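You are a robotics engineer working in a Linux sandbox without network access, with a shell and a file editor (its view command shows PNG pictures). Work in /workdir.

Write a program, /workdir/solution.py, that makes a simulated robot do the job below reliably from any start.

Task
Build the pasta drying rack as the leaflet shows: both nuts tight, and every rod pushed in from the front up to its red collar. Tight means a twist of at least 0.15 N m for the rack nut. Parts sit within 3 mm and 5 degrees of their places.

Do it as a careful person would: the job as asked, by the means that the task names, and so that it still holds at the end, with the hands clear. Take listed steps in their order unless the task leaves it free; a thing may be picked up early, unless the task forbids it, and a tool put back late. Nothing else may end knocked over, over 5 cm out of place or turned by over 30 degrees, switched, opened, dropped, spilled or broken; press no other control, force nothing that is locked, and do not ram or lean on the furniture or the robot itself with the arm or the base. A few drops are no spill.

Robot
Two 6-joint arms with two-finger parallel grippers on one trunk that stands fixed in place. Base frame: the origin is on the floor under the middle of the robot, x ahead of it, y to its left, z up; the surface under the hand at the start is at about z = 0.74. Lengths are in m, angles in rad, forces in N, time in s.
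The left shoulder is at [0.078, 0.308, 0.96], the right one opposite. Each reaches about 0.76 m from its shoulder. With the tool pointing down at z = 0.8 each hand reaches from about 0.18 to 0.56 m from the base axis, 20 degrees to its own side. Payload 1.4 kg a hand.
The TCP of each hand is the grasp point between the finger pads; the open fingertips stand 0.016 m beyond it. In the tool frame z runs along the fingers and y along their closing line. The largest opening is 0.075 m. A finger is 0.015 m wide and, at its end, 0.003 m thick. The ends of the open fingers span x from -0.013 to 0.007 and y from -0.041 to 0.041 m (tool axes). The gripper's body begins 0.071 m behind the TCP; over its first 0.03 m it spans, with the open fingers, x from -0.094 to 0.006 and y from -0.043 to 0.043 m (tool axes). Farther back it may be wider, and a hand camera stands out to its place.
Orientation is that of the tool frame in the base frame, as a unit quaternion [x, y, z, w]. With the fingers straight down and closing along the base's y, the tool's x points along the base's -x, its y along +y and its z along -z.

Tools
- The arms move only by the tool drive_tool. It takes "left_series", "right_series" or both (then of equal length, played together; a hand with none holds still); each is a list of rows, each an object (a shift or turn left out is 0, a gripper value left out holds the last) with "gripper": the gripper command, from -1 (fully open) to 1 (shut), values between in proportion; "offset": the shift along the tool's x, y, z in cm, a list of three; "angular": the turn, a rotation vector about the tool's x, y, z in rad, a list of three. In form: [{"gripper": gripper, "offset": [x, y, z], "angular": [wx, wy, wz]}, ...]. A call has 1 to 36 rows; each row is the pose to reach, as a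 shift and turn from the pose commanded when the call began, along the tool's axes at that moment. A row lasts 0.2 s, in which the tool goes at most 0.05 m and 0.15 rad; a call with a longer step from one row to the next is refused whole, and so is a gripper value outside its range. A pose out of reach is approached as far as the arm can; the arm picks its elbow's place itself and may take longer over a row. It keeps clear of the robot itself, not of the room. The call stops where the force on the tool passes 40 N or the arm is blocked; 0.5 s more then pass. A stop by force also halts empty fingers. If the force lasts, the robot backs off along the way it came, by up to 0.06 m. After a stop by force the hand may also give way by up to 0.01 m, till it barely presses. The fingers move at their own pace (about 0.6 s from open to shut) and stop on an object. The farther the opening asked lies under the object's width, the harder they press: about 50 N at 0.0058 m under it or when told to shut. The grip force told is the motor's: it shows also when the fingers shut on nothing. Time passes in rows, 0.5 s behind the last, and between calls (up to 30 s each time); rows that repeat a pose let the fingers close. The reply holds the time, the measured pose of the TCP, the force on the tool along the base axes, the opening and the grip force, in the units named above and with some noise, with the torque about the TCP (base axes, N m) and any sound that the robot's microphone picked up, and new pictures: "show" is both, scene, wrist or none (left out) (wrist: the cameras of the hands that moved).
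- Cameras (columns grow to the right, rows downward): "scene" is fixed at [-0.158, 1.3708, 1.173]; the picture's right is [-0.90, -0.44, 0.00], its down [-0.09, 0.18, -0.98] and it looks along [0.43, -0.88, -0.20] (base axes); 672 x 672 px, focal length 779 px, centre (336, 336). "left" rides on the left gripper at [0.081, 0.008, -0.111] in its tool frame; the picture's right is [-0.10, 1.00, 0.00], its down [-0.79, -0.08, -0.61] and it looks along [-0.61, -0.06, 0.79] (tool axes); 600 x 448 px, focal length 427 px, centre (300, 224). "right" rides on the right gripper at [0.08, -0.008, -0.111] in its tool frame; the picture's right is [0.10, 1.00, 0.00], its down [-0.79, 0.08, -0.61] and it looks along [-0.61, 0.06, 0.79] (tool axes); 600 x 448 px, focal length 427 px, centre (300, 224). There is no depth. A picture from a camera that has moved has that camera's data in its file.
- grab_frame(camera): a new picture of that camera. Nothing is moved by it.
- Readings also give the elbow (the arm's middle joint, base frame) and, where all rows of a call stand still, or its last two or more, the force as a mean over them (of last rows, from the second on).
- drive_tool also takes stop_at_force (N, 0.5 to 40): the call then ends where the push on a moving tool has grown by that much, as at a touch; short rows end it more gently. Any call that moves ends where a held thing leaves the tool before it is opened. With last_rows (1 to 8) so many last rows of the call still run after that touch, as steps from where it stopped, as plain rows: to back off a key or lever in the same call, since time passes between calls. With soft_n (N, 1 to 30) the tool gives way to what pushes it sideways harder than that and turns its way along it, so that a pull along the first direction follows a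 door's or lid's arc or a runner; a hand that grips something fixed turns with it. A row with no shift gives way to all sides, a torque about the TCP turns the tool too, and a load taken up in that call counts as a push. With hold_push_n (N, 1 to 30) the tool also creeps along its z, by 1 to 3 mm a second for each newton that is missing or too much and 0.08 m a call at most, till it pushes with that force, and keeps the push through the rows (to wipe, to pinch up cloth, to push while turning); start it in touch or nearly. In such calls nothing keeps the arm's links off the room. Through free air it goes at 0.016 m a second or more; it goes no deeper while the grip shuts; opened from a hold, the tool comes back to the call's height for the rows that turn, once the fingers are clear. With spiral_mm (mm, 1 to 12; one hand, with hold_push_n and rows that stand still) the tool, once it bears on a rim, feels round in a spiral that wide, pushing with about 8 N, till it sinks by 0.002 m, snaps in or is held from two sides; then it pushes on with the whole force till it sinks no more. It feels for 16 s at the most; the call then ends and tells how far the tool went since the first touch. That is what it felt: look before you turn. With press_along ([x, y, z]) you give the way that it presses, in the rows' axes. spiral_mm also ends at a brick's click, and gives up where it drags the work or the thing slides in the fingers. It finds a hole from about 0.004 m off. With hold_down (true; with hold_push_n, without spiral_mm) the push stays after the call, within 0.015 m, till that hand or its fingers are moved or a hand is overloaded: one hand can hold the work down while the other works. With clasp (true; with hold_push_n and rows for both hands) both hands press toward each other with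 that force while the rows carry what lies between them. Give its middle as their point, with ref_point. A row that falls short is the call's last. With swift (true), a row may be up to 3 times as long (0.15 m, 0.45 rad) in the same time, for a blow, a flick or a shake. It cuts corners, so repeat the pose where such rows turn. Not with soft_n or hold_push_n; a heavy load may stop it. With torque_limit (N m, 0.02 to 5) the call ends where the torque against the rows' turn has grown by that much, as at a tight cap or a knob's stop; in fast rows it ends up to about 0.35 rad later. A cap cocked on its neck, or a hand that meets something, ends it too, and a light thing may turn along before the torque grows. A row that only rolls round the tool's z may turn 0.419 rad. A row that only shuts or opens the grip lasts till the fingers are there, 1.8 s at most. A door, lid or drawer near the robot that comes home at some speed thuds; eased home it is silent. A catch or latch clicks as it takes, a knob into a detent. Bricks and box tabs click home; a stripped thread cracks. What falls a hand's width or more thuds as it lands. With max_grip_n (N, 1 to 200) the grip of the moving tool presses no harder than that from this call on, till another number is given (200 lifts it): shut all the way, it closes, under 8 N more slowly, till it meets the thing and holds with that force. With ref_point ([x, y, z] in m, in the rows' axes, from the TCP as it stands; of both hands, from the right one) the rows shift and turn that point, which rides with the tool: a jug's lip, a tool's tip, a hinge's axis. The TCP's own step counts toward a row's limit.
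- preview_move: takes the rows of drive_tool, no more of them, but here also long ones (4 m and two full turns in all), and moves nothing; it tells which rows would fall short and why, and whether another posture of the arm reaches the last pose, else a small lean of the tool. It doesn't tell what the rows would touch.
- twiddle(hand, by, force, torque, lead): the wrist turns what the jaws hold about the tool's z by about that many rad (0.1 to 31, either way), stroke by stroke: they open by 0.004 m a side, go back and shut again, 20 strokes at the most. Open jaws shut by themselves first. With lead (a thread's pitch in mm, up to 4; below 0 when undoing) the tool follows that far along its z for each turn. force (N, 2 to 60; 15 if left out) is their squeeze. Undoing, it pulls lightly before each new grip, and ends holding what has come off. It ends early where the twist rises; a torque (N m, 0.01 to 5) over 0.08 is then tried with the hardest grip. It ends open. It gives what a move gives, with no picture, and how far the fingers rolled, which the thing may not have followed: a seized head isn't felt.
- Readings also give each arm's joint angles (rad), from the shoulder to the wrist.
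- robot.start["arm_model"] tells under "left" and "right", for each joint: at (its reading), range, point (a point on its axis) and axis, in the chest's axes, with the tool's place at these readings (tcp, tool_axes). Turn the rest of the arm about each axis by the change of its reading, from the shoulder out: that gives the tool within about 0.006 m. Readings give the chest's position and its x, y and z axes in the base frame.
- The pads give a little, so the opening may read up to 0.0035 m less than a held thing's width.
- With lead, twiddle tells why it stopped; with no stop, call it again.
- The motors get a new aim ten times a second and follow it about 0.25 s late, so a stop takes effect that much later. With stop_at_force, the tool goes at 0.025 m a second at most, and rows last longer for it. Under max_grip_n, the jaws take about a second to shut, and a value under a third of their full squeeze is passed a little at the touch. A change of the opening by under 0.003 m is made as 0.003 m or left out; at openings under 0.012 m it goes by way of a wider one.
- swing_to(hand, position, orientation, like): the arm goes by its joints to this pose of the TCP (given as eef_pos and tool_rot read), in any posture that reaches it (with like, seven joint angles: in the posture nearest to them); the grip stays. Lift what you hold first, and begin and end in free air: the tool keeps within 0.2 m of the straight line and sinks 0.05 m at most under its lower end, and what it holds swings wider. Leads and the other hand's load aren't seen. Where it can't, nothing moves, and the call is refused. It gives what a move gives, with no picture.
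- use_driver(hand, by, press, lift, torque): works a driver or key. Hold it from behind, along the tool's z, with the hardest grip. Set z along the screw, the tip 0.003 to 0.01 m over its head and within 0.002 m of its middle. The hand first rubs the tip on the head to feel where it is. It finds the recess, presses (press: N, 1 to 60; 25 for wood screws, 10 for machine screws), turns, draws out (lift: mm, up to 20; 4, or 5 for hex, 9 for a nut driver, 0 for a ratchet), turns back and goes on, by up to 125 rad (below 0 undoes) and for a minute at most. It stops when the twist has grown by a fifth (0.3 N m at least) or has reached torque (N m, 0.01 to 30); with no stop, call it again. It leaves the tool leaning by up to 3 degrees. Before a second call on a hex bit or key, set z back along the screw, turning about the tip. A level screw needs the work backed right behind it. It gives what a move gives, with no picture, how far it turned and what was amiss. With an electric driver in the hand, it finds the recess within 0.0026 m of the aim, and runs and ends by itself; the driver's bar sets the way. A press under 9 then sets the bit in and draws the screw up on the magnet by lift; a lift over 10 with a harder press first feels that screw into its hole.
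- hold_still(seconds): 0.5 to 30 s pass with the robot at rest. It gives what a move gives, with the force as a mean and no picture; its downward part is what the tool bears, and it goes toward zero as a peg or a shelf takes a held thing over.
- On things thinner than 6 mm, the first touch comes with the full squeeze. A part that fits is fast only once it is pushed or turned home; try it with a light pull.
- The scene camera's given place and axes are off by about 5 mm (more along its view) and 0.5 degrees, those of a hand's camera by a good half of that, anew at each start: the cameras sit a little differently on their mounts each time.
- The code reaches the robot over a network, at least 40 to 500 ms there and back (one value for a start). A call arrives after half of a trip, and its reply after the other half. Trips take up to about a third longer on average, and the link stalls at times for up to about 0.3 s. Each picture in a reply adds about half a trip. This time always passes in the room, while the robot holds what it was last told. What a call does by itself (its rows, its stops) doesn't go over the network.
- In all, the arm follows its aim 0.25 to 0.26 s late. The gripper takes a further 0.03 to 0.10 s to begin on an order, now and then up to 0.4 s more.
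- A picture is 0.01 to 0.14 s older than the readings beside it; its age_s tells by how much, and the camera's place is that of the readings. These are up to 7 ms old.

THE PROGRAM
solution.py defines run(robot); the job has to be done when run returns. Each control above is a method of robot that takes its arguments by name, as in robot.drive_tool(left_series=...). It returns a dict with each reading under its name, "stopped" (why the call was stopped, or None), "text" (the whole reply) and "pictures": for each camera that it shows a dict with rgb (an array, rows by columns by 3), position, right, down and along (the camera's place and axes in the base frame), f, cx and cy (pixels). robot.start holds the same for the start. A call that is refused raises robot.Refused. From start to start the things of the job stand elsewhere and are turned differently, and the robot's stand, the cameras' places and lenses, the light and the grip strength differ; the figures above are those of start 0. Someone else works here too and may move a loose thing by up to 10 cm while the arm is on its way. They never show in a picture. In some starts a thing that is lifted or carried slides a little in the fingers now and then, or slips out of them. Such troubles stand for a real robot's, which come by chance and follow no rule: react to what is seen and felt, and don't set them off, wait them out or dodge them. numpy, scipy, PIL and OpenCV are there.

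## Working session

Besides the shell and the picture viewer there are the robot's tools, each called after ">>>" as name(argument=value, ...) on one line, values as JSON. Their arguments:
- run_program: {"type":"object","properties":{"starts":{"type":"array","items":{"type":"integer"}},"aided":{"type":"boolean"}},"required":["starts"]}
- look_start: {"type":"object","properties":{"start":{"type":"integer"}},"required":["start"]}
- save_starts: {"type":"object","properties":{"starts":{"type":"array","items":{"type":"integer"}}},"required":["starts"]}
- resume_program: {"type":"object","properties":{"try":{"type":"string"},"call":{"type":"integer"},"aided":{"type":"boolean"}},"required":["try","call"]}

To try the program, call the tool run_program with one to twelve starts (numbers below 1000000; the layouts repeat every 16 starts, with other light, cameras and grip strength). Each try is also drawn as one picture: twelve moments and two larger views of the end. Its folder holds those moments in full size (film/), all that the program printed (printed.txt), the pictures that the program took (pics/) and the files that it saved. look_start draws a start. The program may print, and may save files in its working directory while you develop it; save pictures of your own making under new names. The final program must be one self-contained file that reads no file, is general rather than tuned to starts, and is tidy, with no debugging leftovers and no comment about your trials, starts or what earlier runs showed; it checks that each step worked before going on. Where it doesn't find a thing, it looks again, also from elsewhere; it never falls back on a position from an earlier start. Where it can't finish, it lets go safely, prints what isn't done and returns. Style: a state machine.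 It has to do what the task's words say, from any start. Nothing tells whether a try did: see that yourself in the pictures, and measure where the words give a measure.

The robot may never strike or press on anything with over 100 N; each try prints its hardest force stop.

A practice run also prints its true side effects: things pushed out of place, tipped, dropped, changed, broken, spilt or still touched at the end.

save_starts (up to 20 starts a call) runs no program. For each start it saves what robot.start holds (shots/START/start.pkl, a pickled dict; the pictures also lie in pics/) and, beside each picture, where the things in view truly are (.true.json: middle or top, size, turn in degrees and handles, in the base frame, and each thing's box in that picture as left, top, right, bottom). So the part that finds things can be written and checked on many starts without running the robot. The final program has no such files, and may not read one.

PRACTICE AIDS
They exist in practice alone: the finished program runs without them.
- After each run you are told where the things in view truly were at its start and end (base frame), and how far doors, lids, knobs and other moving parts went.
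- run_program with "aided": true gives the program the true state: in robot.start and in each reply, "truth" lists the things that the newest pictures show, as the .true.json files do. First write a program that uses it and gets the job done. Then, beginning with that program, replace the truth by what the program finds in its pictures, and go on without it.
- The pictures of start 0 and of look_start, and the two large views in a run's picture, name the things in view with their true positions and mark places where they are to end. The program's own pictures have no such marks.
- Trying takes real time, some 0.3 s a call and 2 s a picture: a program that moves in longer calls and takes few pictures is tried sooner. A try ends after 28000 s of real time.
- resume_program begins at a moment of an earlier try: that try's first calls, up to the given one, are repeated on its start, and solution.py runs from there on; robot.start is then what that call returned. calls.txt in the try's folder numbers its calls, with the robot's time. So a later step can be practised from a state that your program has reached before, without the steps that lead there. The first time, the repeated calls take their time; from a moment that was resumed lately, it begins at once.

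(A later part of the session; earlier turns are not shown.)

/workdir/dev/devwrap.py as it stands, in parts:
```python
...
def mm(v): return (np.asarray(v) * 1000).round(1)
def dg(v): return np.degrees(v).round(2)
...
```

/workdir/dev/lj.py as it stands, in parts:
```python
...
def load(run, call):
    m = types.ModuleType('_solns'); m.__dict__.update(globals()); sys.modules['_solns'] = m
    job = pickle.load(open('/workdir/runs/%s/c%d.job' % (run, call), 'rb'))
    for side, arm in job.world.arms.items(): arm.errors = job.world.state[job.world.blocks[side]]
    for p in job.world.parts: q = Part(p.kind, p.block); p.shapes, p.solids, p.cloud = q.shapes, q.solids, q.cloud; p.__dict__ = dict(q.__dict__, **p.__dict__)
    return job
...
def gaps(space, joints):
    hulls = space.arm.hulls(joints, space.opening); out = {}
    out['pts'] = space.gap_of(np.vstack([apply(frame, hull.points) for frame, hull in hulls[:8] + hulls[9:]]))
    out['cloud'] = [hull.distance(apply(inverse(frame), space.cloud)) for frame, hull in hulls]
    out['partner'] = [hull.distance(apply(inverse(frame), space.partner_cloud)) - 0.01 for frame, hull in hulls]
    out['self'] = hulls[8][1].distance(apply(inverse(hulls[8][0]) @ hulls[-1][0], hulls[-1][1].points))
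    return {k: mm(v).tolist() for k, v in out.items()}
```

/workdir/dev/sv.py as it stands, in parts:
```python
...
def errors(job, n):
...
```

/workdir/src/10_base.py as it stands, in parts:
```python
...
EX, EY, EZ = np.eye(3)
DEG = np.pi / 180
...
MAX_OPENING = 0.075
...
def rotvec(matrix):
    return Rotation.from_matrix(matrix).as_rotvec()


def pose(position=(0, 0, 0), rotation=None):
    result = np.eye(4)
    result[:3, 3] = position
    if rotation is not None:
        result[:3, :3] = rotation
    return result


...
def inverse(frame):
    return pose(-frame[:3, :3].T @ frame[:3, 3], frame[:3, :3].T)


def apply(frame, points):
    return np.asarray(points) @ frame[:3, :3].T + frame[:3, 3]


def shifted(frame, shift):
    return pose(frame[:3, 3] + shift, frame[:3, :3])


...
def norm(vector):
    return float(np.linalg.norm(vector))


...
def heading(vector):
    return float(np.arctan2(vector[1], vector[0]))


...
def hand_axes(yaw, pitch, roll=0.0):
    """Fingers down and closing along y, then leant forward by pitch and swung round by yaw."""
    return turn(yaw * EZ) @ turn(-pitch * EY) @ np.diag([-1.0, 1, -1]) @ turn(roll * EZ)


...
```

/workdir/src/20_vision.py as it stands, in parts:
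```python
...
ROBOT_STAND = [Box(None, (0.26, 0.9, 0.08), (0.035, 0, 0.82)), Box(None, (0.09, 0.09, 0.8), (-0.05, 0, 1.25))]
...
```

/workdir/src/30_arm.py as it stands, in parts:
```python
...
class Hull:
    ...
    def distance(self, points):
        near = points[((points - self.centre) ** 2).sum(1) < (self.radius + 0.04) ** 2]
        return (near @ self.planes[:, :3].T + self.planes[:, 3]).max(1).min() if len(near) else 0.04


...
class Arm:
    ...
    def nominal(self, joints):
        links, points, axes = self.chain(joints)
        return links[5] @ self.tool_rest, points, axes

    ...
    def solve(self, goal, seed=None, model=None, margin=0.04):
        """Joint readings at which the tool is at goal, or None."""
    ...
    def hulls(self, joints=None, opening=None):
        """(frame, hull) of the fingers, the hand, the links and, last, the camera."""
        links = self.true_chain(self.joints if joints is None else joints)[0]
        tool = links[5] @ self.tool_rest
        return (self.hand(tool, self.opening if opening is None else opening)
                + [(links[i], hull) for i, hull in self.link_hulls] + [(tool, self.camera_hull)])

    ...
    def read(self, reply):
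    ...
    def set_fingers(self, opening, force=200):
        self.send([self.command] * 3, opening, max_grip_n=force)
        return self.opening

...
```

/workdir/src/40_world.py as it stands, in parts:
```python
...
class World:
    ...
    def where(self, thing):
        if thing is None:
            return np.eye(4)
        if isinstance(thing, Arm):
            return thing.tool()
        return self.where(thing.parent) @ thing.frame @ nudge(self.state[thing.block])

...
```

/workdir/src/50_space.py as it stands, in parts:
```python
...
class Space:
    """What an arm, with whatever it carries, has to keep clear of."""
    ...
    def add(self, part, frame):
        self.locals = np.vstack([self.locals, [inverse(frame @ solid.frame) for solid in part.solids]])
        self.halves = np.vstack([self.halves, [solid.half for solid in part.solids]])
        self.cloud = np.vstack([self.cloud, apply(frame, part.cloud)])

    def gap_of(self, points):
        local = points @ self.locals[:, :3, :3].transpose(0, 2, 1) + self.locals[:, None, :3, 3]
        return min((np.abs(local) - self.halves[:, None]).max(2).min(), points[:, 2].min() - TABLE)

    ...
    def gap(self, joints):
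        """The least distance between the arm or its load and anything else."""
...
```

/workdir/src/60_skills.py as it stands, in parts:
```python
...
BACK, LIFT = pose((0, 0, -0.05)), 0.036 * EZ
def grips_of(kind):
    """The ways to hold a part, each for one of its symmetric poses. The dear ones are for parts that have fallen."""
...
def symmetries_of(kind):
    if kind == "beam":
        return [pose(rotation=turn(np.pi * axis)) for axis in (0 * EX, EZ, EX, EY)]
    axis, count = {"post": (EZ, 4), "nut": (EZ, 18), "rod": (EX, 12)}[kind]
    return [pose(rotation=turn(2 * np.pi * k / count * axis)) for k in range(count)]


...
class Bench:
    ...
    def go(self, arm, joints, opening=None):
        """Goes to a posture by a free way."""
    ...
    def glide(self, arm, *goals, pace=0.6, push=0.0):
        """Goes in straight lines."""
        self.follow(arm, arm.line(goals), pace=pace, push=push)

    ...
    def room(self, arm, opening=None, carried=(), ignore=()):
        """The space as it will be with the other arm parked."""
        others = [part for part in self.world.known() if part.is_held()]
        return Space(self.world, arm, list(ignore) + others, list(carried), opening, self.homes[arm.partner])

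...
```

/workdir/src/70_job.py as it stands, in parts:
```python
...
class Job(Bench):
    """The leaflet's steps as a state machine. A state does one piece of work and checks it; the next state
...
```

>>> run_program(starts=[74,75,76,77,78,79,80,81,82,83,85,87], aided=true)

```text
start 74: the program ran to its end; ended at 2228 s after 1115 calls; force stops 0; side effects: none; picture: runs/027_start74/film.png
truly, at the start (base frame, m): rack base middle [0.474, 0.03, 0.754], turned -89.0 degrees; rack post middle [0.643, 0.094, 0.87], turned -100.0 degrees; rack post middle [0.611, -0.084, 0.87], turned -100.0 degrees; rack beam middle [0.373, -0.021, 0.752], turned -91.0 degrees; drying rod middle [0.532, 0.418, 0.759], turned -89.0 degrees; drying rod middle [0.533, 0.384, 0.759], turned -89.0 degrees; drying rod middle [0.534, 0.351, 0.759], turned -89.0 degrees; drying rod middle [0.534, 0.318, 0.759], turned -89.0 degrees; drying rod middle [0.584, -0.284, 0.759], turned -101.0 degrees; drying rod middle [0.578, -0.316, 0.759], turned -101.0 degrees; drying rod middle [0.571, -0.349, 0.759], turned -101.0 degrees; drying rod middle [0.565, -0.381, 0.759], turned -101.0 degrees; drying rod middle [0.559, -0.415, 0.759], turned -101.0 degrees; rack nut middle [0.375, 0.22, 0.75], turned 28.0 degrees; rack nut middle [0.375, -0.291, 0.75], turned 158.0 degrees; rod cradle middle [0.533, 0.368, 0.75], turned -89.0 degrees
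truly, at the end (base frame, m): rack base middle [0.476, 0.03, 0.754], turned -89.0 degrees; rack post middle [0.472, 0.215, 0.872], turned -90.0 degrees; rack post middle [0.479, -0.156, 0.872], turned -1.0 degrees; rack beam middle [0.477, 0.03, 0.97], turned 91.0 degrees; drying rod middle [0.474, 0.182, 0.97], turned -89.0 degrees; drying rod middle [0.475, 0.144, 0.97], turned -89.0 degrees; drying rod middle [0.475, 0.106, 0.97], turned -89.0 degrees; drying rod middle [0.476, 0.068, 0.97], turned -89.0 degrees; drying rod middle [0.477, 0.03, 0.97], turned -89.0 degrees; drying rod middle [0.477, -0.008, 0.97], turned -89.0 degrees; drying rod middle [0.478, -0.046, 0.97], turned -89.0 degrees; drying rod middle [0.479, -0.084, 0.97], turned -89.0 degrees; drying rod middle [0.48, -0.122, 0.97], turned -89.0 degrees; rack nut middle [0.473, 0.215, 0.992], turned 34.0 degrees; rack nut middle [0.48, -0.156, 0.992], turned 174.0 degrees; rod cradle middle [0.535, 0.367, 0.75], turned -90.0 degrees
ROD: the rod has shifted in the hand
The rack is built.

start 75: the program ran to its end; ended at 2650 s after 1203 calls; force stops 0; side effects: none; picture: runs/027_start75/film.png
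truly, at the start (base frame, m): rack base middle [0.471, 0.001, 0.754], turned -88.0 degrees; rack post middle [0.679, 0.055, 0.87], turned -106.0 degrees; rack post middle [0.629, -0.118, 0.87], turned -106.0 degrees; rack beam middle [0.345, -0.023, 0.752], turned -98.0 degrees; drying rod middle [0.552, 0.382, 0.759], turned -103.0 degrees; drying rod middle [0.544, 0.349, 0.759], turned -103.0 degrees; drying rod middle [0.537, 0.316, 0.759], turned -103.0 degrees; drying rod middle [0.529, 0.284, 0.759], turned -103.0 degrees; drying rod middle [0.538, -0.284, 0.759], turned -71.0 degrees; drying rod middle [0.549, -0.315, 0.759], turned -71.0 degrees; drying rod middle [0.559, -0.347, 0.759], turned -71.0 degrees; drying rod middle [0.57, -0.378, 0.759], turned -71.0 degrees; drying rod middle [0.582, -0.41, 0.759], turned -71.0 degrees; rack nut middle [0.315, 0.245, 0.75], turned 73.0 degrees; rack nut middle [0.361, -0.328, 0.75], turned -60.0 degrees; rod cradle middle [0.541, 0.333, 0.75], turned -103.0 degrees
truly, at the end (base frame, m): rack base middle [0.471, 0.001, 0.754], turned -88.0 degrees; rack post middle [0.463, 0.187, 0.872], turned -89.0 degrees; rack post middle [0.478, -0.185, 0.872], turned -89.0 degrees; rack beam middle [0.471, 0.001, 0.97], turned -88.0 degrees; drying rod middle [0.465, 0.152, 0.97], turned -88.0 degrees; drying rod middle [0.467, 0.114, 0.97], turned -88.0 degrees; drying rod middle [0.468, 0.077, 0.97], turned -88.0 degrees; drying rod middle [0.469, 0.039, 0.97], turned -88.0 degrees; drying rod middle [0.471, 0.001, 0.97], turned -88.0 degrees; drying rod middle [0.472, -0.037, 0.97], turned -88.0 degrees; drying rod middle [0.473, -0.075, 0.97], turned -88.0 degrees; drying rod middle [0.475, -0.113, 0.97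], turned -88.0 degrees; drying rod middle [0.476, -0.151, 0.97], turned -88.0 degrees; rack nut middle [0.463, 0.186, 0.992], turned -84.0 degrees; rack nut middle [0.478, -0.185, 0.992], turned -27.0 degrees; rod cradle middle [0.541, 0.333, 0.75], turned -103.0 degrees
POST: the post cannot be lined up
NUT: the nut has shifted in the hand
The rack is built.

start 76: the program ran to its end; ended at 923 s after 365 calls; force stops 0; side effects: none; picture: runs/027_start76/film.png
truly, at the start (base frame, m): rack base middle [0.383, 0.125, 0.754], turned 91.0 degrees; rack post middle [0.561, 0.122, 0.87], turned -109.0 degrees; rack post middle [0.502, -0.048, 0.87], turned -109.0 degrees; rack beam middle [0.239, 0.098, 0.752], turned -91.0 degrees; drying rod middle [0.426, 0.494, 0.759], turned -96.0 degrees; drying rod middle [0.423, 0.46, 0.759], turned -96.0 degrees; drying rod middle [0.419, 0.427, 0.759], turned -96.0 degrees; drying rod middle [0.416, 0.395, 0.759], turned -96.0 degrees; drying rod middle [0.43, -0.169, 0.759], turned -100.0 degrees; drying rod middle [0.424, -0.201, 0.759], turned -100.0 degrees; drying rod middle [0.418, -0.234, 0.759], turned -100.0 degrees; drying rod middle [0.412, -0.266, 0.759], turned -100.0 degrees; drying rod middle [0.406, -0.3, 0.759], turned -100.0 degrees; rack nut middle [0.26, 0.415, 0.75], turned -112.0 degrees; rod cradle middle [0.418, -0.234, 0.75], turned -100.0 degrees; post rest middle [0.531, 0.037, 0.753], turned -109.0 degrees
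truly, at the end (base frame, m): rack base middle [0.385, 0.102, 0.754], turned 91.0 degrees; rack post middle [0.383, 0.288, 0.872], turned -91.0 degrees; rack post middle [0.387, -0.084, 0.872], turned 0.0 degrees; rack beam middle [0.384, 0.101, 0.97], turned -90.0 degrees; drying rod middle [0.426, 0.494, 0.759], turned -96.0 degrees; drying rod middle [0.423, 0.46, 0.759], turned -96.0 degrees; drying rod middle [0.419, 0.427, 0.759], turned -96.0 degrees; drying rod middle [0.416, 0.395, 0.759], turned -96.0 degrees; drying rod middle [0.43, -0.169, 0.759], turned -100.0 degrees; drying rod middle [0.424, -0.201, 0.759], turned -100.0 degrees; drying rod middle [0.418, -0.234, 0.759], turned -100.0 degrees; drying rod middle [0.412, -0.266, 0.759], turned -100.0 degrees; drying rod middle [0.406, -0.3, 0.759], turned -100.0 degrees; rack nut middle [0.383, 0.288, 0.992], turned 162.0 degrees; rod cradle middle [0.421, 0.445, 0.75], turned -96.0 degrees; rod cradle middle [0.418, -0.234, 0.75], turned -100.0 degrees
NUT: the nut is out of reach
NUT: the nut is out of reach
NUT: the nut is out of reach
NUT: the nut is out of reach
NUT: the nut is out of reach
NUT: the nut is out of reach
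NUT: the nut is out of reach
Not done: 1 x nut, 9 x rod

start 77: the program ran to its end; ended at 2526 s after 1009 calls; force stops 0; side effects: none; picture: runs/027_start77/film.png
truly, at the start (base frame, m): rack base middle [0.373, 0.001, 0.754], turned -87.0 degrees; rack post middle [0.55, 0.02, 0.87], turned -92.0 degrees; rack post middle [0.542, -0.16, 0.87], turned -92.0 degrees; rack beam middle [0.229, 0.007, 0.752], turned -90.0 degrees; drying rod middle [0.431, 0.431, 0.759], turned -108.0 degrees; drying rod middle [0.421, 0.399, 0.759], turned -108.0 degrees; drying rod middle [0.41, 0.367, 0.759], turned -108.0 degrees; drying rod middle [0.4, 0.336, 0.759], turned -108.0 degrees; drying rod middle [0.394, -0.281, 0.759], turned -91.0 degrees; drying rod middle [0.394, -0.314, 0.759], turned -91.0 degrees; drying rod middle [0.393, -0.347, 0.759], turned -91.0 degrees; drying rod middle [0.393, -0.38, 0.759], turned -91.0 degrees; drying rod middle [0.392, -0.414, 0.759], turned -91.0 degrees; rack nut middle [0.234, 0.292, 0.75], turned -71.0 degrees; rod cradle middle [0.416, 0.384, 0.75], turned -108.0 degrees; rod cradle middle [0.393, -0.348, 0.75], turned -91.0 degrees
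truly, at the end (base frame, m): rack base middle [0.373, 0.001, 0.754], turned -87.0 degrees; rack post middle [0.364, 0.186, 0.872], turned -178.0 degrees; rack post middle [0.383, -0.185, 0.872], turned -88.0 degrees; rack beam middle [0.373, 0.001, 0.97], turned -87.0 degrees; drying rod middle [0.366, 0.153, 0.97], turned -87.0 degrees; drying rod middle [0.368, 0.115, 0.97], turned -87.0 degrees; drying rod middle [0.369, 0.077, 0.97], turned -87.0 degrees; drying rod middle [0.371, 0.039, 0.97], turned -87.0 degrees; drying rod middle [0.373, 0.001, 0.97], turned -87.0 degrees; drying rod middle [0.375, -0.037, 0.97], turned -87.0 degrees; drying rod middle [0.377, -0.075, 0.97], turned -87.0 degrees; drying rod middle [0.379, -0.113, 0.97], turned -87.0 degrees; drying rod middle [0.381, -0.151, 0.97], turned -87.0 degrees; rack nut middle [0.364, 0.186, 0.992], turned 12.0 degrees; rack nut middle [0.383, -0.185, 0.992], turned -159.0 degrees; rod cradle middle [0.417, 0.386, 0.75], turned -109.0 degrees
The rack is built.

start 78: the program ran to its end; ended at 2773 s after 1383 calls; force stops 0; side effects: none; picture: runs/027_start78/film.png
truly, at the start (base frame, m): rack base middle [0.498, 0.167, 0.754], turned -91.0 degrees; rack post middle [0.649, 0.161, 0.87], turned -96.0 degrees; rack post middle [0.631, -0.018, 0.87], turned -96.0 degrees; rack beam middle [0.337, 0.121, 0.752], turned -97.0 degrees; drying rod middle [0.541, 0.564, 0.759], turned -82.0 degrees; drying rod middle [0.545, 0.53, 0.759], turned -82.0 degrees; drying rod middle [0.55, 0.497, 0.759], turned -82.0 degrees; drying rod middle [0.554, 0.464, 0.759], turned -82.0 degrees; drying rod middle [0.574, -0.164, 0.759], turned -111.0 degrees; drying rod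 middle [0.562, -0.195, 0.759], turned -111.0 degrees; drying rod middle [0.55, -0.226, 0.759], turned -111.0 degrees; drying rod middle [0.538, -0.256, 0.759], turned -111.0 degrees; drying rod middle [0.526, -0.288, 0.759], turned -111.0 degrees; rack nut middle [0.386, 0.42, 0.75], turned -89.0 degrees; rack nut middle [0.41, -0.14, 0.75], turned -98.0 degrees; rod cradle middle [0.55, -0.226, 0.75], turned -111.0 degrees
truly, at the end (base frame, m): rack base middle [0.498, 0.136, 0.754], turned -92.0 degrees; rack post middle [0.506, 0.321, 0.872], turned -93.0 degrees; rack post middle [0.495, -0.05, 0.872], turned -92.0 degrees; rack beam middle [0.503, 0.136, 0.97], turned 88.0 degrees; drying rod middle [0.507, 0.288, 0.97], turned -91.0 degrees; drying rod middle [0.506, 0.25, 0.97], turned -92.0 degrees; drying rod middle [0.505, 0.212, 0.97], turned -92.0 degrees; drying rod middle [0.504, 0.174, 0.97], turned -92.0 degrees; drying rod middle [0.502, 0.136, 0.97], turned -93.0 degrees; drying rod middle [0.502, 0.098, 0.97], turned -92.0 degrees; drying rod middle [0.501, 0.06, 0.97], turned -92.0 degrees; drying rod middle [0.5, 0.022, 0.97], turned -92.0 degrees; drying rod middle [0.498, -0.016, 0.97], turned -92.0 degrees; rack nut middle [0.51, 0.321, 0.992], turned -98.0 degrees; rack nut middle [0.498, -0.05, 0.992], turned -63.0 degrees; rod cradle middle [0.553, 0.512, 0.75], turned -83.0 degrees
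POST: the post does not go into its place
The rack is built.

start 79: the program ran to its end; ended at 2455 s after 1059 calls; force stops 0; side effects: none; picture: runs/027_start79/film.png
truly, at the start (base frame, m): rack base middle [0.508, -0.013, 0.754], turned -89.0 degrees; rack post middle [0.616, 0.11, 0.87], turned -89.0 degrees; rack post middle [0.619, -0.07, 0.87], turned -89.0 degrees; rack beam middle [0.356, -0.005, 0.752], turned -95.0 degrees; drying rod middle [0.575, 0.41, 0.759], turned -104.0 degrees; drying rod middle [0.567, 0.377, 0.759], turned -104.0 degrees; drying rod middle [0.558, 0.345, 0.759], turned -104.0 degrees; drying rod middle [0.55, 0.313, 0.759], turned -104.0 degrees; drying rod middle [0.578, -0.313, 0.759], turned -100.0 degrees; drying rod middle [0.573, -0.346, 0.759], turned -100.0 degrees; drying rod middle [0.567, -0.378, 0.759], turned -100.0 degrees; drying rod middle [0.561, -0.411, 0.759], turned -100.0 degrees; drying rod middle [0.555, -0.445, 0.759], turned -100.0 degrees; rack nut middle [0.373, 0.258, 0.75], turned -109.0 degrees; rack nut middle [0.353, -0.294, 0.75], turned -152.0 degrees; rod cradle middle [0.563, 0.362, 0.75], turned -104.0 degrees
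truly, at the end (base frame, m): rack base middle [0.508, -0.013, 0.754], turned -89.0 degrees; rack post middle [0.504, 0.173, 0.872], turned -91.0 degrees; rack post middle [0.512, -0.199, 0.872], turned -91.0 degrees; rack beam middle [0.508, -0.014, 0.97], turned -89.0 degrees; drying rod middle [0.505, 0.138, 0.97], turned -89.0 degrees; drying rod middle [0.506, 0.1, 0.97], turned -89.0 degrees; drying rod middle [0.507, 0.062, 0.97], turned -89.0 degrees; drying rod middle [0.507, 0.024, 0.97], turned -89.0 degrees; drying rod middle [0.508, -0.014, 0.969], turned -89.0 degrees; drying rod middle [0.509, -0.052, 0.969], turned -89.0 degrees; drying rod middle [0.51, -0.09, 0.969], turned -89.0 degrees; drying rod middle [0.51, -0.128, 0.969], turned -89.0 degrees; drying rod middle [0.511, -0.166, 0.969], turned -89.0 degrees; rack nut middle [0.504, 0.173, 0.992], turned -109.0 degrees; rod cradle middle [0.567, -0.38, 0.75], turned -100.0 degrees; rod cradle middle [0.562, 0.362, 0.75], turned -105.0 degrees
POST: the post does not go into its place
The rack is built.

start 80: the program ran to its end; ended at 2311 s after 977 calls; force stops 0; side effects: none; picture: runs/027_start80/film.png
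truly, at the start (base frame, m): rack base middle [0.381, -0.014, 0.754], turned 89.0 degrees; rack post middle [0.501, 0.163, 0.87], turned -69.0 degrees; rack post middle [0.567, -0.005, 0.87], turned -69.0 degrees; rack beam middle [0.259, 0.018, 0.752], turned -95.0 degrees; drying rod middle [0.492, 0.373, 0.759], turned -105.0 degrees; drying rod middle [0.483, 0.339, 0.759], turned -105.0 degrees; drying rod middle [0.475, 0.308, 0.759], turned -105.0 degrees; drying rod middle [0.466, 0.276, 0.759], turned -105.0 degrees; drying rod middle [0.433, -0.31, 0.759], turned -105.0 degrees; drying rod middle [0.425, -0.342, 0.759], turned -105.0 degrees; drying rod middle [0.416, -0.374, 0.759], turned -105.0 degrees; drying rod middle [0.407, -0.406, 0.759], turned -105.0 degrees; drying rod middle [0.398, -0.439, 0.759], turned -105.0 degrees; rack nut middle [0.253, 0.316, 0.75], turned -93.0 degrees; rack nut middle [0.246, -0.226, 0.75], turned -104.0 degrees; rod cradle middle [0.416, -0.374, 0.75], turned -105.0 degrees
truly, at the end (base frame, m): rack base middle [0.381, -0.014, 0.754], turned 89.0 degrees; rack post middle [0.383, 0.172, 0.872], turned -2.0 degrees; rack post middle [0.379, -0.2, 0.872], turned -3.0 degrees; rack beam middle [0.382, -0.014, 0.97], turned -91.0 degrees; drying rod middle [0.383, 0.138, 0.97], turned -91.0 degrees; drying rod middle [0.383, 0.1, 0.969], turned -91.0 degrees; drying rod middle [0.382, 0.062, 0.969], turned -91.0 degrees; drying rod middle [0.382, 0.024, 0.97], turned -91.0 degrees; drying rod middle [0.382, -0.014, 0.969], turned -91.0 degrees; drying rod middle [0.381, -0.052, 0.969], turned -91.0 degrees; drying rod middle [0.381, -0.09, 0.969], turned -91.0 degrees; drying rod middle [0.38, -0.128,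 0.969], turned -91.0 degrees; drying rod middle [0.38, -0.166, 0.969], turned -91.0 degrees; rack nut middle [0.383, 0.172, 0.992], turned -179.0 degrees; rack nut middle [0.379, -0.2, 0.992], turned -159.0 degrees; rod cradle middle [0.417, -0.377, 0.75], turned -104.0 degrees
The rack is built.

start 81: the program ran to its end; ended at 638 s after 205 calls; force stops 0; side effects: none; picture: runs/027_start81/film.png
truly, at the start (base frame, m): rack base middle [0.381, 0.093, 0.754], turned -89.0 degrees; rack post middle [0.512, 0.266, 0.87], turned -83.0 degrees; rack post middle [0.533, 0.087, 0.87], turned -83.0 degrees; rack beam middle [0.247, 0.085, 0.752], turned -86.0 degrees; drying rod middle [0.349, 0.527, 0.759], turned -61.0 degrees; drying rod middle [0.366, 0.497, 0.759], turned -61.0 degrees; drying rod middle [0.382, 0.468, 0.759], turned -61.0 degrees; drying rod middle [0.398, 0.439, 0.759], turned -61.0 degrees; drying rod middle [0.428, -0.209, 0.759], turned -101.0 degrees; drying rod middle [0.421, -0.241, 0.759], turned -101.0 degrees; drying rod middle [0.415, -0.274, 0.759], turned -101.0 degrees; drying rod middle [0.408, -0.306, 0.759], turned -101.0 degrees; drying rod middle [0.402, -0.34, 0.759], turned -101.0 degrees; rack nut middle [0.214, 0.418, 0.75], turned 84.0 degrees; rack nut middle [0.211, -0.165, 0.75], turned -74.0 degrees; rod cradle middle [0.415, -0.274, 0.75], turned -101.0 degrees
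truly, at the end (base frame, m): rack base middle [0.381, 0.093, 0.754], turned -89.0 degrees; rack post middle [0.377, 0.279, 0.872], turned -89.0 degrees; rack post middle [0.386, -0.092, 0.872], turned -179.0 degrees; rack beam middle [0.382, 0.093, 0.97], turned 91.0 degrees; drying rod middle [0.349, 0.527, 0.759], turned -61.0 degrees; drying rod middle [0.366, 0.497, 0.759], turned -61.0 degrees; drying rod middle [0.382, 0.468, 0.759], turned -61.0 degrees; drying rod middle [0.398, 0.439, 0.759], turned -61.0 degrees; drying rod middle [0.428, -0.209, 0.759], turned -101.0 degrees; drying rod middle [0.421, -0.241, 0.759], turned -101.0 degrees; drying rod middle [0.415, -0.274, 0.759], turned -101.0 degrees; drying rod middle [0.408, -0.306, 0.759], turned -101.0 degrees; drying rod middle [0.402, -0.34, 0.759], turned -101.0 degrees; rack nut middle [0.214, 0.418, 0.75], turned 84.0 degrees; rack nut middle [0.211, -0.165, 0.75], turned -74.0 degrees; rod cradle middle [0.373, 0.483, 0.75], turned -61.0 degrees
NUT: the nut is out of reach
NUT: the nut is out of reach
NUT: the nut is out of reach
NUT: the nut is out of reach
NUT: the nut is out of reach
NUT: the nut is out of reach
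NUT: the nut is out of reach
Not done: 2 x nut, 9 x rod

start 82: the program ran to its end; ended at 2913 s after 1329 calls; force stops 0; side effects: none; picture: runs/027_start82/film.png
truly, at the start (base frame, m): rack base middle [0.447, 0.044, 0.754], turned -91.0 degrees; rack post middle [0.579, 0.178, 0.87], turned -96.0 degrees; rack post middle [0.56, -0.001, 0.87], turned -96.0 degrees; rack beam middle [0.286, 0.026, 0.752], turned -94.0 degrees; drying rod middle [0.472, 0.473, 0.759], turned -98.0 degrees; drying rod middle [0.467, 0.439, 0.759], turned -98.0 degrees; drying rod middle [0.462, 0.406, 0.759], turned -98.0 degrees; drying rod middle [0.458, 0.373, 0.759], turned -98.0 degrees; drying rod middle [0.503, -0.241, 0.759], turned -87.0 degrees; drying rod middle [0.505, -0.274, 0.759], turned -87.0 degrees; drying rod middle [0.506, -0.307, 0.759], turned -87.0 degrees; drying rod middle [0.508, -0.34, 0.759], turned -87.0 degrees; drying rod middle [0.51, -0.375, 0.759], turned -87.0 degrees; rack nut middle [0.326, 0.309, 0.75], turned -125.0 degrees; rack nut middle [0.341, -0.247, 0.75], turned -88.0 degrees; rod cradle middle [0.506, -0.308, 0.75], turned -87.0 degrees
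truly, at the end (base frame, m): rack base middle [0.448, 0.043, 0.754], turned -91.0 degrees; rack post middle [0.45, 0.229, 0.872], turned -92.0 degrees; rack post middle [0.445, -0.143, 0.872], turned -2.0 degrees; rack beam middle [0.448, 0.044, 0.97], turned -91.0 degrees; drying rod middle [0.45, 0.196, 0.97], turned -91.0 degrees; drying rod middle [0.45, 0.158, 0.97], turned -91.0 degrees; drying rod middle [0.449, 0.12, 0.97], turned -91.0 degrees; drying rod middle [0.449, 0.082, 0.97], turned -91.0 degrees; drying rod middle [0.448, 0.044, 0.97], turned -91.0 degrees; drying rod middle [0.448, 0.006, 0.97], turned -91.0 degrees; drying rod middle [0.447, -0.032, 0.97], turned -91.0 degrees; drying rod middle [0.447, -0.07, 0.97], turned -91.0 degrees; drying rod middle [0.446, -0.108, 0.97], turned -91.0 degrees; rack nut middle [0.45, 0.229, 0.992], turned 178.0 degrees; rack nut middle [0.445, -0.143, 0.992], turned -87.0 degrees; rod cradle middle [0.465, 0.421, 0.75], turned -99.0 degrees
POST: the post does not go into its place
BEAM: the left arm finds no way to a pose
BEAM: the left arm finds no way to a pose
BEAM: the left arm finds no way to a pose
BEAM: the left arm finds no way to a pose
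BEAM: the left arm finds no way to a pose
NUT: the nut cannot be lined up
TIGHTEN: the right hand lost the nut
ROD: the rod cannot be lined up
ROD: the rod catches in its hole
The rack is built.

start 83: the program ran to its end; ended at 2162 s after 1016 calls; force stops 0; side effects: none; picture: runs/027_start83/film.png
truly, at the start (base frame, m): rack base middle [0.475, 0.031, 0.754], turned -89.0 degrees; rack post middle [0.674, 0.164, 0.87], turned -108.0 degrees; rack post middle [0.62, -0.007, 0.87], turned -108.0 degrees; rack beam middle [0.368, 0.031, 0.752], turned -85.0 degrees; drying rod middle [0.548, 0.418, 0.759], turned -90.0 degrees; drying rod middle [0.548, 0.384, 0.759], turned -90.0 degrees; drying rod middle [0.548, 0.351, 0.759], turned -90.0 degrees; drying rod middle [0.548, 0.318, 0.759], turned -90.0 degrees; drying rod middle [0.487, -0.255, 0.759], turned -82.0 degrees; drying rod middle [0.492, -0.288, 0.759], turned -82.0 degrees; drying rod middle [0.496, -0.321, 0.759], turned -82.0 degrees; drying rod middle [0.501, -0.353, 0.759], turned -82.0 degrees; drying rod middle [0.505, -0.387, 0.759], turned -82.0 degrees; rack nut middle [0.329, 0.3, 0.75], turned -79.0 degrees; rack nut middle [0.313, -0.265, 0.75], turned -97.0 degrees; rod cradle middle [0.496, -0.321, 0.75], turned -82.0 degrees
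truly, at the end (base frame, m): rack base middle [0.475, 0.031, 0.754], turned -89.0 degrees; rack post middle [0.473, 0.217, 0.872], turned -91.0 degrees; rack post middle [0.478, -0.155, 0.872], turned 179.0 degrees; rack beam middle [0.476, 0.03, 0.97], turned 91.0 degrees; drying rod middle [0.474, 0.182, 0.97], turned -89.0 degrees; drying rod middle [0.474, 0.144, 0.97], turned -89.0 degrees; drying rod middle [0.475, 0.106, 0.97], turned -89.0 degrees; drying rod middle [0.475, 0.068, 0.97], turned -89.0 degrees; drying rod middle [0.475, 0.03, 0.97], turned -89.0 degrees; drying rod middle [0.476, -0.008, 0.97], turned -89.0 degrees; drying rod middle [0.476, -0.046, 0.97], turned -89.0 degrees; drying rod middle [0.477, -0.084, 0.97], turned -89.0 degrees; drying rod middle [0.477, -0.122, 0.97], turned -89.0 degrees; rack nut middle [0.473, 0.217, 0.992], turned -112.0 degrees; rack nut middle [0.478, -0.155, 0.992], turned -121.0 degrees; rod cradle middle [0.498, -0.323, 0.75], turned -82.0 degrees
The rack is built.

start 85: the program ran to its end; ended at 2395 s after 1030 calls; force stops 0; side effects: none; picture: runs/027_start85/film.png
truly, at the start (base frame, m): rack base middle [0.368, 0.14, 0.754], turned -90.0 degrees; rack post middle [0.587, 0.223, 0.87], turned -107.0 degrees; rack post middle [0.534, 0.051, 0.87], turned -107.0 degrees; rack beam middle [0.243, 0.123, 0.752], turned -100.0 degrees; drying rod middle [0.369, 0.548, 0.759], turned -79.0 degrees; drying rod middle [0.376, 0.514, 0.759], turned -79.0 degrees; drying rod middle [0.382, 0.482, 0.759], turned -79.0 degrees; drying rod middle [0.388, 0.449, 0.759], turned -79.0 degrees; drying rod middle [0.439, -0.142, 0.759], turned -106.0 degrees; drying rod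 middle [0.43, -0.173, 0.759], turned -106.0 degrees; drying rod middle [0.421, -0.205, 0.759], turned -106.0 degrees; drying rod middle [0.413, -0.237, 0.759], turned -106.0 degrees; drying rod middle [0.403, -0.27, 0.759], turned -106.0 degrees; rack nut middle [0.198, 0.451, 0.75], turned -92.0 degrees; rod cradle middle [0.379, 0.498, 0.75], turned -79.0 degrees; rod cradle middle [0.421, -0.206, 0.75], turned -106.0 degrees
truly, at the end (base frame, m): rack base middle [0.392, 0.141, 0.754], turned -92.0 degrees; rack post middle [0.399, 0.327, 0.872], turned -94.0 degrees; rack post middle [0.385, -0.045, 0.872], turned 176.0 degrees; rack beam middle [0.393, 0.14, 0.97], turned -92.0 degrees; drying rod middle [0.398, 0.292, 0.97], turned -92.0 degrees; drying rod middle [0.397, 0.254, 0.97], turned -92.0 degrees; drying rod middle [0.396, 0.216, 0.97], turned -92.0 degrees; drying rod middle [0.394, 0.178, 0.97], turned -92.0 degrees; drying rod middle [0.393, 0.14, 0.97], turned -92.0 degrees; drying rod middle [0.391, 0.102, 0.97], turned -92.0 degrees; drying rod middle [0.39, 0.064, 0.97], turned -92.0 degrees; drying rod middle [0.388, 0.027, 0.97], turned -92.0 degrees; drying rod middle [0.387, -0.011, 0.97], turned -92.0 degrees; rack nut middle [0.399, 0.327, 0.992], turned -53.0 degrees; rack nut middle [0.385, -0.045, 0.992], turned -124.0 degrees; rod cradle middle [0.38, 0.498, 0.75], turned -80.0 degrees
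The rack is built.

start 87: the program ran to its end; ended at 1462 s after 854 calls; force stops 0; side effects: none; picture: runs/027_start87/film.png
truly, at the start (base frame, m): rack base middle [0.377, -0.053, 0.754], turned -101.0 degrees; rack post middle [0.52, 0.04, 0.87], turned -90.0 degrees; rack post middle [0.52, -0.14, 0.87], turned -90.0 degrees; rack beam middle [0.607, -0.143, 0.752], turned -83.0 degrees; drying rod middle [0.427, 0.342, 0.759], turned -82.0 degrees; drying rod middle [0.432, 0.308, 0.759], turned -82.0 degrees; drying rod middle [0.437, 0.275, 0.759], turned -82.0 degrees; drying rod middle [0.442, 0.242, 0.759], turned -82.0 degrees; drying rod middle [0.395, -0.351, 0.759], turned -91.0 degrees; drying rod middle [0.395, -0.384, 0.759], turned -91.0 degrees; drying rod middle [0.394, -0.417, 0.759], turned -91.0 degrees; drying rod middle [0.393, -0.45, 0.759], turned -91.0 degrees; drying rod middle [0.393, -0.484, 0.759], turned -91.0 degrees; rack nut middle [0.23, 0.258, 0.75], turned -68.0 degrees; rack nut middle [0.218, -0.356, 0.75], turned -121.0 degrees; rod cradle middle [0.435, 0.292, 0.75], turned -82.0 degrees
truly, at the end (base frame, m): rack base middle [0.385, -0.017, 0.754], turned -101.0 degrees; rack post middle [0.441, 0.166, 0.89], turned -106.0 degrees; rack post middle [0.351, -0.199, 0.872], turned -11.0 degrees; rack beam middle [0.396, -0.019, 0.979], turned 76.0 degrees; drying rod middle [0.427, 0.342, 0.759], turned -82.0 degrees; drying rod middle [0.432, 0.308, 0.759], turned -82.0 degrees; drying rod middle [0.437, 0.275, 0.759], turned -82.0 degrees; drying rod middle [0.442, 0.242, 0.759], turned -82.0 degrees; drying rod middle [0.395, -0.351, 0.759], turned -91.0 degrees; drying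 rod middle [0.395, -0.384, 0.759], turned -91.0 degrees; drying rod middle [0.394, -0.417, 0.759], turned -91.0 degrees; drying rod middle [0.393, -0.45, 0.759], turned -91.0 degrees; drying rod middle [0.393, -0.484, 0.759], turned -91.0 degrees; rack nut middle [0.278, 0.176, 0.75], turned -177.0 degrees; rack nut middle [0.218, -0.356, 0.75], turned -121.0 degrees; rod cradle middle [0.394, -0.417, 0.75], turned -91.0 degrees
NUT: the left arm was stopped: a pose was out of reach
NUT: the left arm was stopped: a pose was out of reach
NUT: the left arm was stopped: a pose was out of reach
NUT: the nut cannot be lined up
NUT: the nut cannot be lined up
NUT: the nut does not go into its place
NUT: the nut cannot be lined up
Not done: 2 x nut, 9 x rod
```

```bash
cd /workdir
for r in 74 75 76 78 79 81 82 87; do echo "-- $r"; grep -E "!!!!|recovered|re-anchor|lay down|found" runs/027_start$r/dbg.txt | cut -c1-130 | uniq | head -24; done
```

```text
-- 74
recovered post [-0.1 -1.4 -1.9] [-0.11  0.87 -0.13] (21, 23, 33) from (17, 25, 35)
recovered post [ 0.3 -1.7  5.1] [-0.14  0.78 -0.13] (31, 37, 48) from (21, 23, 33)
recovered post [ 3.6 -1.2 -4. ] [-0.15 -1.16 -0.1 ] (33, 38, 48) from (10, 23, 64)
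recovered post [ 0.  -0.3  5.6] [-0.05  0.43  0.02] (46, 51, 66) from (36, 45, 54)
recovered post [ 0.2 -0.4 -2.9] [-0.06 -0.11 -0.08] (44, 45, 52) from (39, 42, 52)
recovered rod [ 1.1 -0.6 -3.9] [-0.1   5.23 -0.22] (37, 44, 45) from (10, 25, 36)
recovered rod [-1.   0.6 -9.2] [-0.13  8.57  0.5 ] (41, 43, 45) from (37, 44, 45)
!!!!! SETBACK ROD the rod has shifted in the hand call 770
-- 75
!!!!! SETBACK POST the post cannot be lined up call 123
recovered nut [-1.8 -1.  -0.5] [-5.81  9.8  -0.18] (14, 14, 19) from (7, 13, 16)
!!!!! SETBACK NUT the nut has shifted in the hand call 233
-- 76
!!!!! SETBACK NUT the nut is out of reach call 343
!!!!! SETBACK NUT the nut is out of reach call 346
!!!!! SETBACK NUT the nut is out of reach call 349
!!!!! SETBACK NUT the nut is out of reach call 352
!!!!! SETBACK NUT the nut is out of reach call 355
!!!!! SETBACK NUT the nut is out of reach call 358
!!!!! SETBACK NUT the nut is out of reach call 361
-- 78
!!!!! SETBACK POST the post does not go into its place call 241
-- 79
!!!!! SETBACK POST the post does not go into its place call 149
recovered nut [ 1.6  1.4 -1.3] [-1.42  1.73  0.06] (14, 15, 19) from (7, 13, 16)
-- 81
!!!!! SETBACK NUT the nut is out of reach call 182
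!!!!! SETBACK NUT the nut is out of reach call 185
!!!!! SETBACK NUT the nut is out of reach call 188
!!!!! SETBACK NUT the nut is out of reach call 191
!!!!! SETBACK NUT the nut is out of reach call 194
!!!!! SETBACK NUT the nut is out of reach call 197
!!!!! SETBACK NUT the nut is out of reach call 200
-- 82
recovered post [0.9 3.2 5.3] [ 0.84 -0.03  0.02] (52, 58, 71) from (44, 48, 59)
!!!!! SETBACK POST the post does not go into its place call 174
recovered post [-0.3  0.6 -3.7] [ 0.28  0.08 -0.01] (22, 23, 23) from (17, 20, 23)
!!!!! SETBACK BEAM the left arm finds no way to a pose call 201
!!!!! SETBACK BEAM the left arm finds no way to a pose call 204
!!!!! SETBACK BEAM the left arm finds no way to a pose call 207
!!!!! SETBACK BEAM the left arm finds no way to a pose call 210
!!!!! SETBACK BEAM the left arm finds no way to a pose call 213
!!!!! SETBACK NUT the nut cannot be lined up call 507
!!!!! SETBACK TIGHTEN the right hand lost the nut call 607
recovered rod [ 3.2 -0.2  1.4] [ 0.04 -0.51 -0.13] (31, 32, 32) from (18, 23, 25)
recovered rod [-0.8 16.5  0. ] [ 0.   -0.    1.18] (74, 80, 80) from (0, 56, 56)
!!!!! SETBACK ROD the rod cannot be lined up call 968
!!!!! SETBACK ROD the rod catches in its hole call 1148
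-- 87
!!!!! SETBACK NUT the left arm was stopped: a pose was out of reach call 297
!!!!! SETBACK NUT the left arm was stopped: a pose was out of reach call 303
lay down nut [259.4 204.4 740. ] [0. 0. 1.] 0.20622624508775433 0.8
!!!!! SETBACK NUT the left arm was stopped: a pose was out of reach call 310
lay down nut [281.8 171.4 740. ] [0. 0. 1.] 0.14656839952187076 0.4
!!!!! SETBACK NUT the nut cannot be lined up call 470
lay down nut [283.  129.3 740. ] [0. 0. 1.] 0.4850414964333106 3.1
!!!!! SETBACK NUT the nut cannot be lined up call 627
lay down nut [267.4 -73.9 740. ] [0. 0. 1.] 0.5880955872349849 2.6
!!!!! SETBACK NUT the nut does not go into its place call 773
lay down nut [295.4 114.9 740. ] [0. 0. 1.] 0.8197314320266232 4.3
!!!!! SETBACK NUT the nut cannot be lined up call 840
lay down nut [283.9 174.3 740. ] [0. 0. 1.] 100.3593228502383 3.6
```

```bash
cd /workdir; cat > /tmp/b.py <<'E'
exec(open('/workdir/dev/lj.py').read())
import re
for run in ('027_start76','027_start81'):
    calls=sorted(int(re.findall(r'c(\d+)\.job',f)[0]) for f in glob.glob('runs/%s/c*.job'%run))
    job=load(run,calls[-1]); w=job.world
    for nut in job.nuts:
        if nut.placed: continue
        F=w.where(nut); print(run,'nut',mm(F[:3,3]),'base',mm(w.where(job.base)[:3,3]))
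        for arm in job.arms:
            sp=job.room(arm,0.045,ignore=[nut]); sp.add(nut,F)
            for g in grips_of('nut')[:7]:
                res=[]
                for s in symmetries_of('nut'):
                    T=F@s@g.frame; j=arm.solve(T); jb=arm.solve(T@BACK)
                    if j is not None and jb is not None: res.append((min(sp.gap(j),sp.gap(jb)),j,jb))
                if res:
                    b=max(res,key=lambda r:r[0]); G=gaps(sp,b[1]); G2=gaps(sp,b[2]); print(arm.side,dg(np.arccos(-g.frame[2,2])),len(res),mm(b[0]),'pts',G['pts'],G2['pts'],'cloud',min(G['cloud']),np.argmin(G['cloud']),min(G2['cloud']),'self',G['self'], b[1].round(2))
E
python3 /tmp/b.py
```

```text
027_start76 nut [ 214.7 -204.2  740.1] base [389.   95.2 754.1]
left 0.0 2 -18.2 pts -18.2 -0.3 cloud 4.6 0 10.9 self 40.0 [1.2  1.13 0.94 1.04 1.53 1.93]
left 12.0 8 -13.8 pts -4.2 -13.8 cloud 0.0 6 -2.5 self 40.0 [ 1.28  1.15  0.88  0.86  1.51 -0.08]
left 25.0 8 -11.3 pts -6.7 -11.3 cloud 0.0 6 -1.9 self 40.0 [ 1.27  0.91  1.39  0.37  1.48 -0.08]
left 32.0 8 -6.7 pts -5.4 -6.7 cloud -5.1 2 1.3 self 40.0 [ 1.17  1.04  1.14  0.74  1.   -1.19]
left 38.0 8 -7.9 pts -7.9 -6.1 cloud -2.4 2 7.2 self 40.0 [ 1.21  0.82  1.67  0.02  1.22 -0.4 ]
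left 58.0 8 -14.9 pts -14.9 -1.9 cloud 1.4 1 9.4 self 40.0 [ 1.14  0.81  2.   -0.64  1.05 -0.31]
left 70.0 8 -50.9 pts -50.9 -33.8 cloud 4.4 1 12.2 self 40.0 [ 1.11  0.92  2.1  -1.07  0.96 -0.21]
right 0.0 12 -9.5 pts -0.5 -9.5 cloud 4.6 6 2.6 self 40.0 [ 0.7   0.26  2.57  0.34  1.55 -0.68]
right 12.0 12 -13.8 pts -2.8 -13.8 cloud 1.1 6 -2.6 self 40.0 [ 0.57  0.13  2.72  0.18  1.39 -0.8 ]
right 25.0 10 -10.8 pts -10.8 -10.3 cloud -3.4 5 7.3 self 40.0 [ 0.37  0.12  2.76  0.2   1.12 -1.34]
right 32.0 6 -7.9 pts -7.9 -7.1 cloud -4.1 5 7.8 self 40.0 [ 0.25  0.16  2.77  0.21  0.99 -1.47]
right 38.0 4 -7.9 pts -7.9 -6.1 cloud -2.0 5 7.9 self 40.0 [ 0.15  0.21  2.76  0.24  0.89 -1.59]
027_start81 nut [208.8 413.8 740. ] base [376.1  87.1 754. ]
left 0.0 13 -4.0 pts 0.8 -4.0 cloud 5.0 3 7.4 self 40.0 [-0.42  0.24  2.61  0.33  1.62 -1.16]
left 12.0 11 -7.8 pts -2.9 -7.5 cloud -7.8 6 -3.5 self 40.0 [-0.63  0.16  2.68  0.24  1.81  1.06]
left 25.0 10 -10.3 pts -8.1 -10.3 cloud -4.4 4 2.0 self 40.0 [-0.44  0.13  2.75  0.17  2.04  1.24]
left 32.0 7 -10.5 pts -10.5 -7.1 cloud -6.9 5 2.8 self 40.0 [-0.32  0.15  2.77  0.16  2.17  1.36]
left 38.0 4 -9.3 pts -9.3 -6.1 cloud -5.1 5 3.2 self 40.0 [-0.23  0.2   2.77  0.16  2.28  1.47]
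left 58.0 1 -25.0 pts -17.5 -25.0 cloud -8.0 6 -13.4 self 40.0 [ 0.08  0.38  2.97 -0.35  2.61  1.35]
right 70.0 1 -49.7 pts -49.7 -32.6 cloud -17.6 7 -19.7 self 40.0 [ 1.36  1.47  0.73 -0.34  1.51 -0.01]
027_start81 nut [ 204.8 -171.2  740. ] base [376.1  87.1 754. ]
left 0.0 6 -18.1 pts -18.1 8.2 cloud 9.2 12 29.3 self 40.0 [1.18 1.17 0.87 1.11 1.59 1.15]
left 12.0 12 -14.1 pts -14.1 -13.7 cloud -4.7 6 -6.4 self 40.0 [ 1.26  1.03  1.13  0.78  1.56 -0.16]
left 25.0 10 -14.0 pts -14.0 -10.4 cloud -4.6 6 -3.6 self 40.0 [ 1.19  1.09  1.01  1.07  1.15 -1.65]
left 32.0 10 -9.2 pts -5.1 -9.2 cloud -5.9 2 -7.5 self 40.0 [ 1.15  1.12  0.98  1.11  1.03 -1.7 ]
left 38.0 10 -7.8 pts -7.8 -4.8 cloud -6.4 2 13.3 self 40.0 [ 1.11  0.96  1.34  0.67  0.95 -1.31]
left 58.0 8 -12.3 pts -12.3 -11.7 cloud -5.4 2 1.3 self 40.0 [ 1.11  0.78  2.09 -0.63  1.06 -0.39]
left 70.0 8 -48.0 pts -48.0 -37.9 cloud -12.2 6 -13.9 self 40.0 [ 1.35  0.88  2.28 -1.22  1.88  0.1 ]
right 0.0 13 -18.1 pts -18.1 -16.4 cloud -1.3 6 -2.8 self 40.0 [0.53 0.17 2.68 0.27 1.53 1.55]
right 12.0 11 -13.8 pts -12.5 -13.8 cloud -4.5 6 -6.2 self 40.0 [ 0.76  0.13  2.69  0.12  1.4  -0.65]
right 25.0 9 -14.0 pts -14.0 -10.3 cloud -7.1 6 -1.8 self 40.0 [ 0.58  0.09  2.78  0.07  1.13 -1.15]
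right 32.0 7 -10.5 pts -10.5 -7.1 cloud -4.4 6 -0.7 self 40.0 [ 0.46  0.1   2.81  0.03  1.   -1.26]
right 38.0 6 -9.3 pts -9.3 -6.1 cloud -5.5 5 10.1 self 40.0 [ 0.36  0.27  2.64  0.35  0.88 -1.8 ]
right 58.0 1 -35.9 pts -35.9 -34.1 cloud -10.8 6 2.7 self 40.0 [ 1.45  0.33  2.99 -0.4   2.53  1.33]
```

```bash
cd /workdir; python3 - <<'E'
import pickle,glob
for f in sorted(glob.glob('runs/027*/log.pkl')):
    L=pickle.load(open(f,'rb'))
    for i,(n,kw,r) in enumerate(L):
        if isinstance(r,dict) and 'out of reach' in r.get('text',''):
            s='left' if 'left_series' in kw else 'right'
            print(f[5:16],i,len(kw[s+'_series']),[l[l.index('can:')+5:][:150] for l in r['text'].split('\n') if 'out of reach' in l], r[s+'_eef_pos'])
E
cat > dev/x13.py <<'E'

def run(robot):
    job = Job(robot); w = job.world; rng = np.random.default_rng(int(robot.start['pictures']['scene']['rgb'].sum())); out = []
    for arm in job.arms: job.go(arm, job.homes[arm], MAX_OPENING)
    arm = job.arms[0]
    arm.errors[:] = 0; arm.BACKLASH = np.zeros(6)
    stand = Space(w, arm, opening=0.045); stand.locals, stand.halves = stand.locals[:2], stand.halves[:2]
    arm.set_fingers(0.045)
    job.glide(arm, pose((0.33, 0.25, 1.0), hand_axes(0, 0)))
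    job.go(arm.partner, arm.partner.solve(pose((0.3, -0.6, 1.0), hand_axes(-0.9, 0))))
    origin = inverse(arm.nominal(arm.command)[0])
    while len(out) < 700:
        p = rng.uniform((0.1, -0.25, 0.755), (0.32, 0.6, 1.08))
        T = pose(p, hand_axes(heading(p - arm.points[0]) + rng.uniform(-1.2, 1.2), rng.uniform(-20, 60) * DEG, rng.uniform(-1.8, 1.8)))
        j = arm.solve(T, None, arm.nominal)
        if j is None: continue
        hs = arm.hulls(j, 0.045)
        g = stand.gap_of(np.vstack([apply(f, h.points) + 0.1 * EZ * 0 for f, h in hs[:8] + hs[9:]]) + 0)
        pts = np.vstack([apply(f, h.skin) for f, h in hs[:8] + hs[9:]])
        g = min(s.distance(apply(inverse(s.frame), pts)).min() for s in ROBOT_STAND)
        if g < -0.01 or (g > 0.06 and norm((p - arm.points[0])[:2]) > 0.15): continue
        rows = []
        for F in (shifted(T, [0.08, 0, 0.08]), T):
            s = origin @ F; rows.append({'offset': (100 * s[:3, 3]).tolist(), 'angular': rotvec(s[:3, :3]).tolist()})
        try: text = robot._r.preview_move(left_series=rows)['text'] if hasattr(robot, '_r') else robot.preview_move(left_series=rows)['text']
        except Exception as e: text = 'ERR ' + str(e)
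        out.append((j, T, g, text))
    pickle.dump(out, open('prev.pkl', 'wb'))
E
sed -n 1,60p dev/devwrap.py | grep -n -E "class|def |run" ; head -c 600 dev/xl.py
```

```text
027_start87 297 18 ['row 4 (row 4: the arm would meet the other arm; short by 0.001 m and 0.105 rad)'] [0.4105, 0.1272, 1.0099]
027_start87 303 5 ['row 1 (row 1: the arm would meet the other arm; short by 0.007 m and 0.07 rad)'] [0.4154, 0.1253, 1.0164]
027_start87 310 7 ['row 4 (row 4: the arm would meet the other arm; short by 0.007 m and 0.0 rad)'] [0.2722, 0.2029, 0.7873]
7:def dbg(*a):
9:def mm(v): return (np.asarray(v) * 1000).round(1)
10:def dg(v): return np.degrees(v).round(2)
11:class Rec:
12:    def __init__(s, r):
15:    def _pack(s, rep):
20:    def __getattr__(s, name):
22:        def f(**kw):
30:    def __getstate__(s): return {'n': s.n}
31:    def __setstate__(s, d): s.__dict__.update(d)
32:def dump_job(job, name):
33:    class P(pickle.Pickler):
34:        def reducer_override(self, o):
39:class _NS: pass
40:def load_job(path, robot):
48:_run = globals().get('run')
49:def run(robot):
51:    try: (globals().get('dev_main') or (resume_main if robot.start['clock'] > 1 else _run))(r)

def aim_camera(arm, target, azimuth, elevation, distance, below=10):
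    """tool pose that puts the camera at azimuth/elevation (deg) from target"""
    way = np.array([np.cos(azimuth * DEG) * np.cos(elevation * DEG), np.sin(azimuth * DEG) * np.cos(elevation * DEG), np.sin(elevation * DEG)])
    axes = hand_axes(azimuth * DEG + np.pi, (90 - elevation + below - 37.7) * DEG)
    return pose(np.array(target) + distance * way - axes @ arm.camera_seat()[:3, 3], axes)
def watch(job, arm, target, azimuth, elevation=20, distance=0.22, below=10):
    best = None
    for da in (0, -10, 10, -20, 20, -35
```

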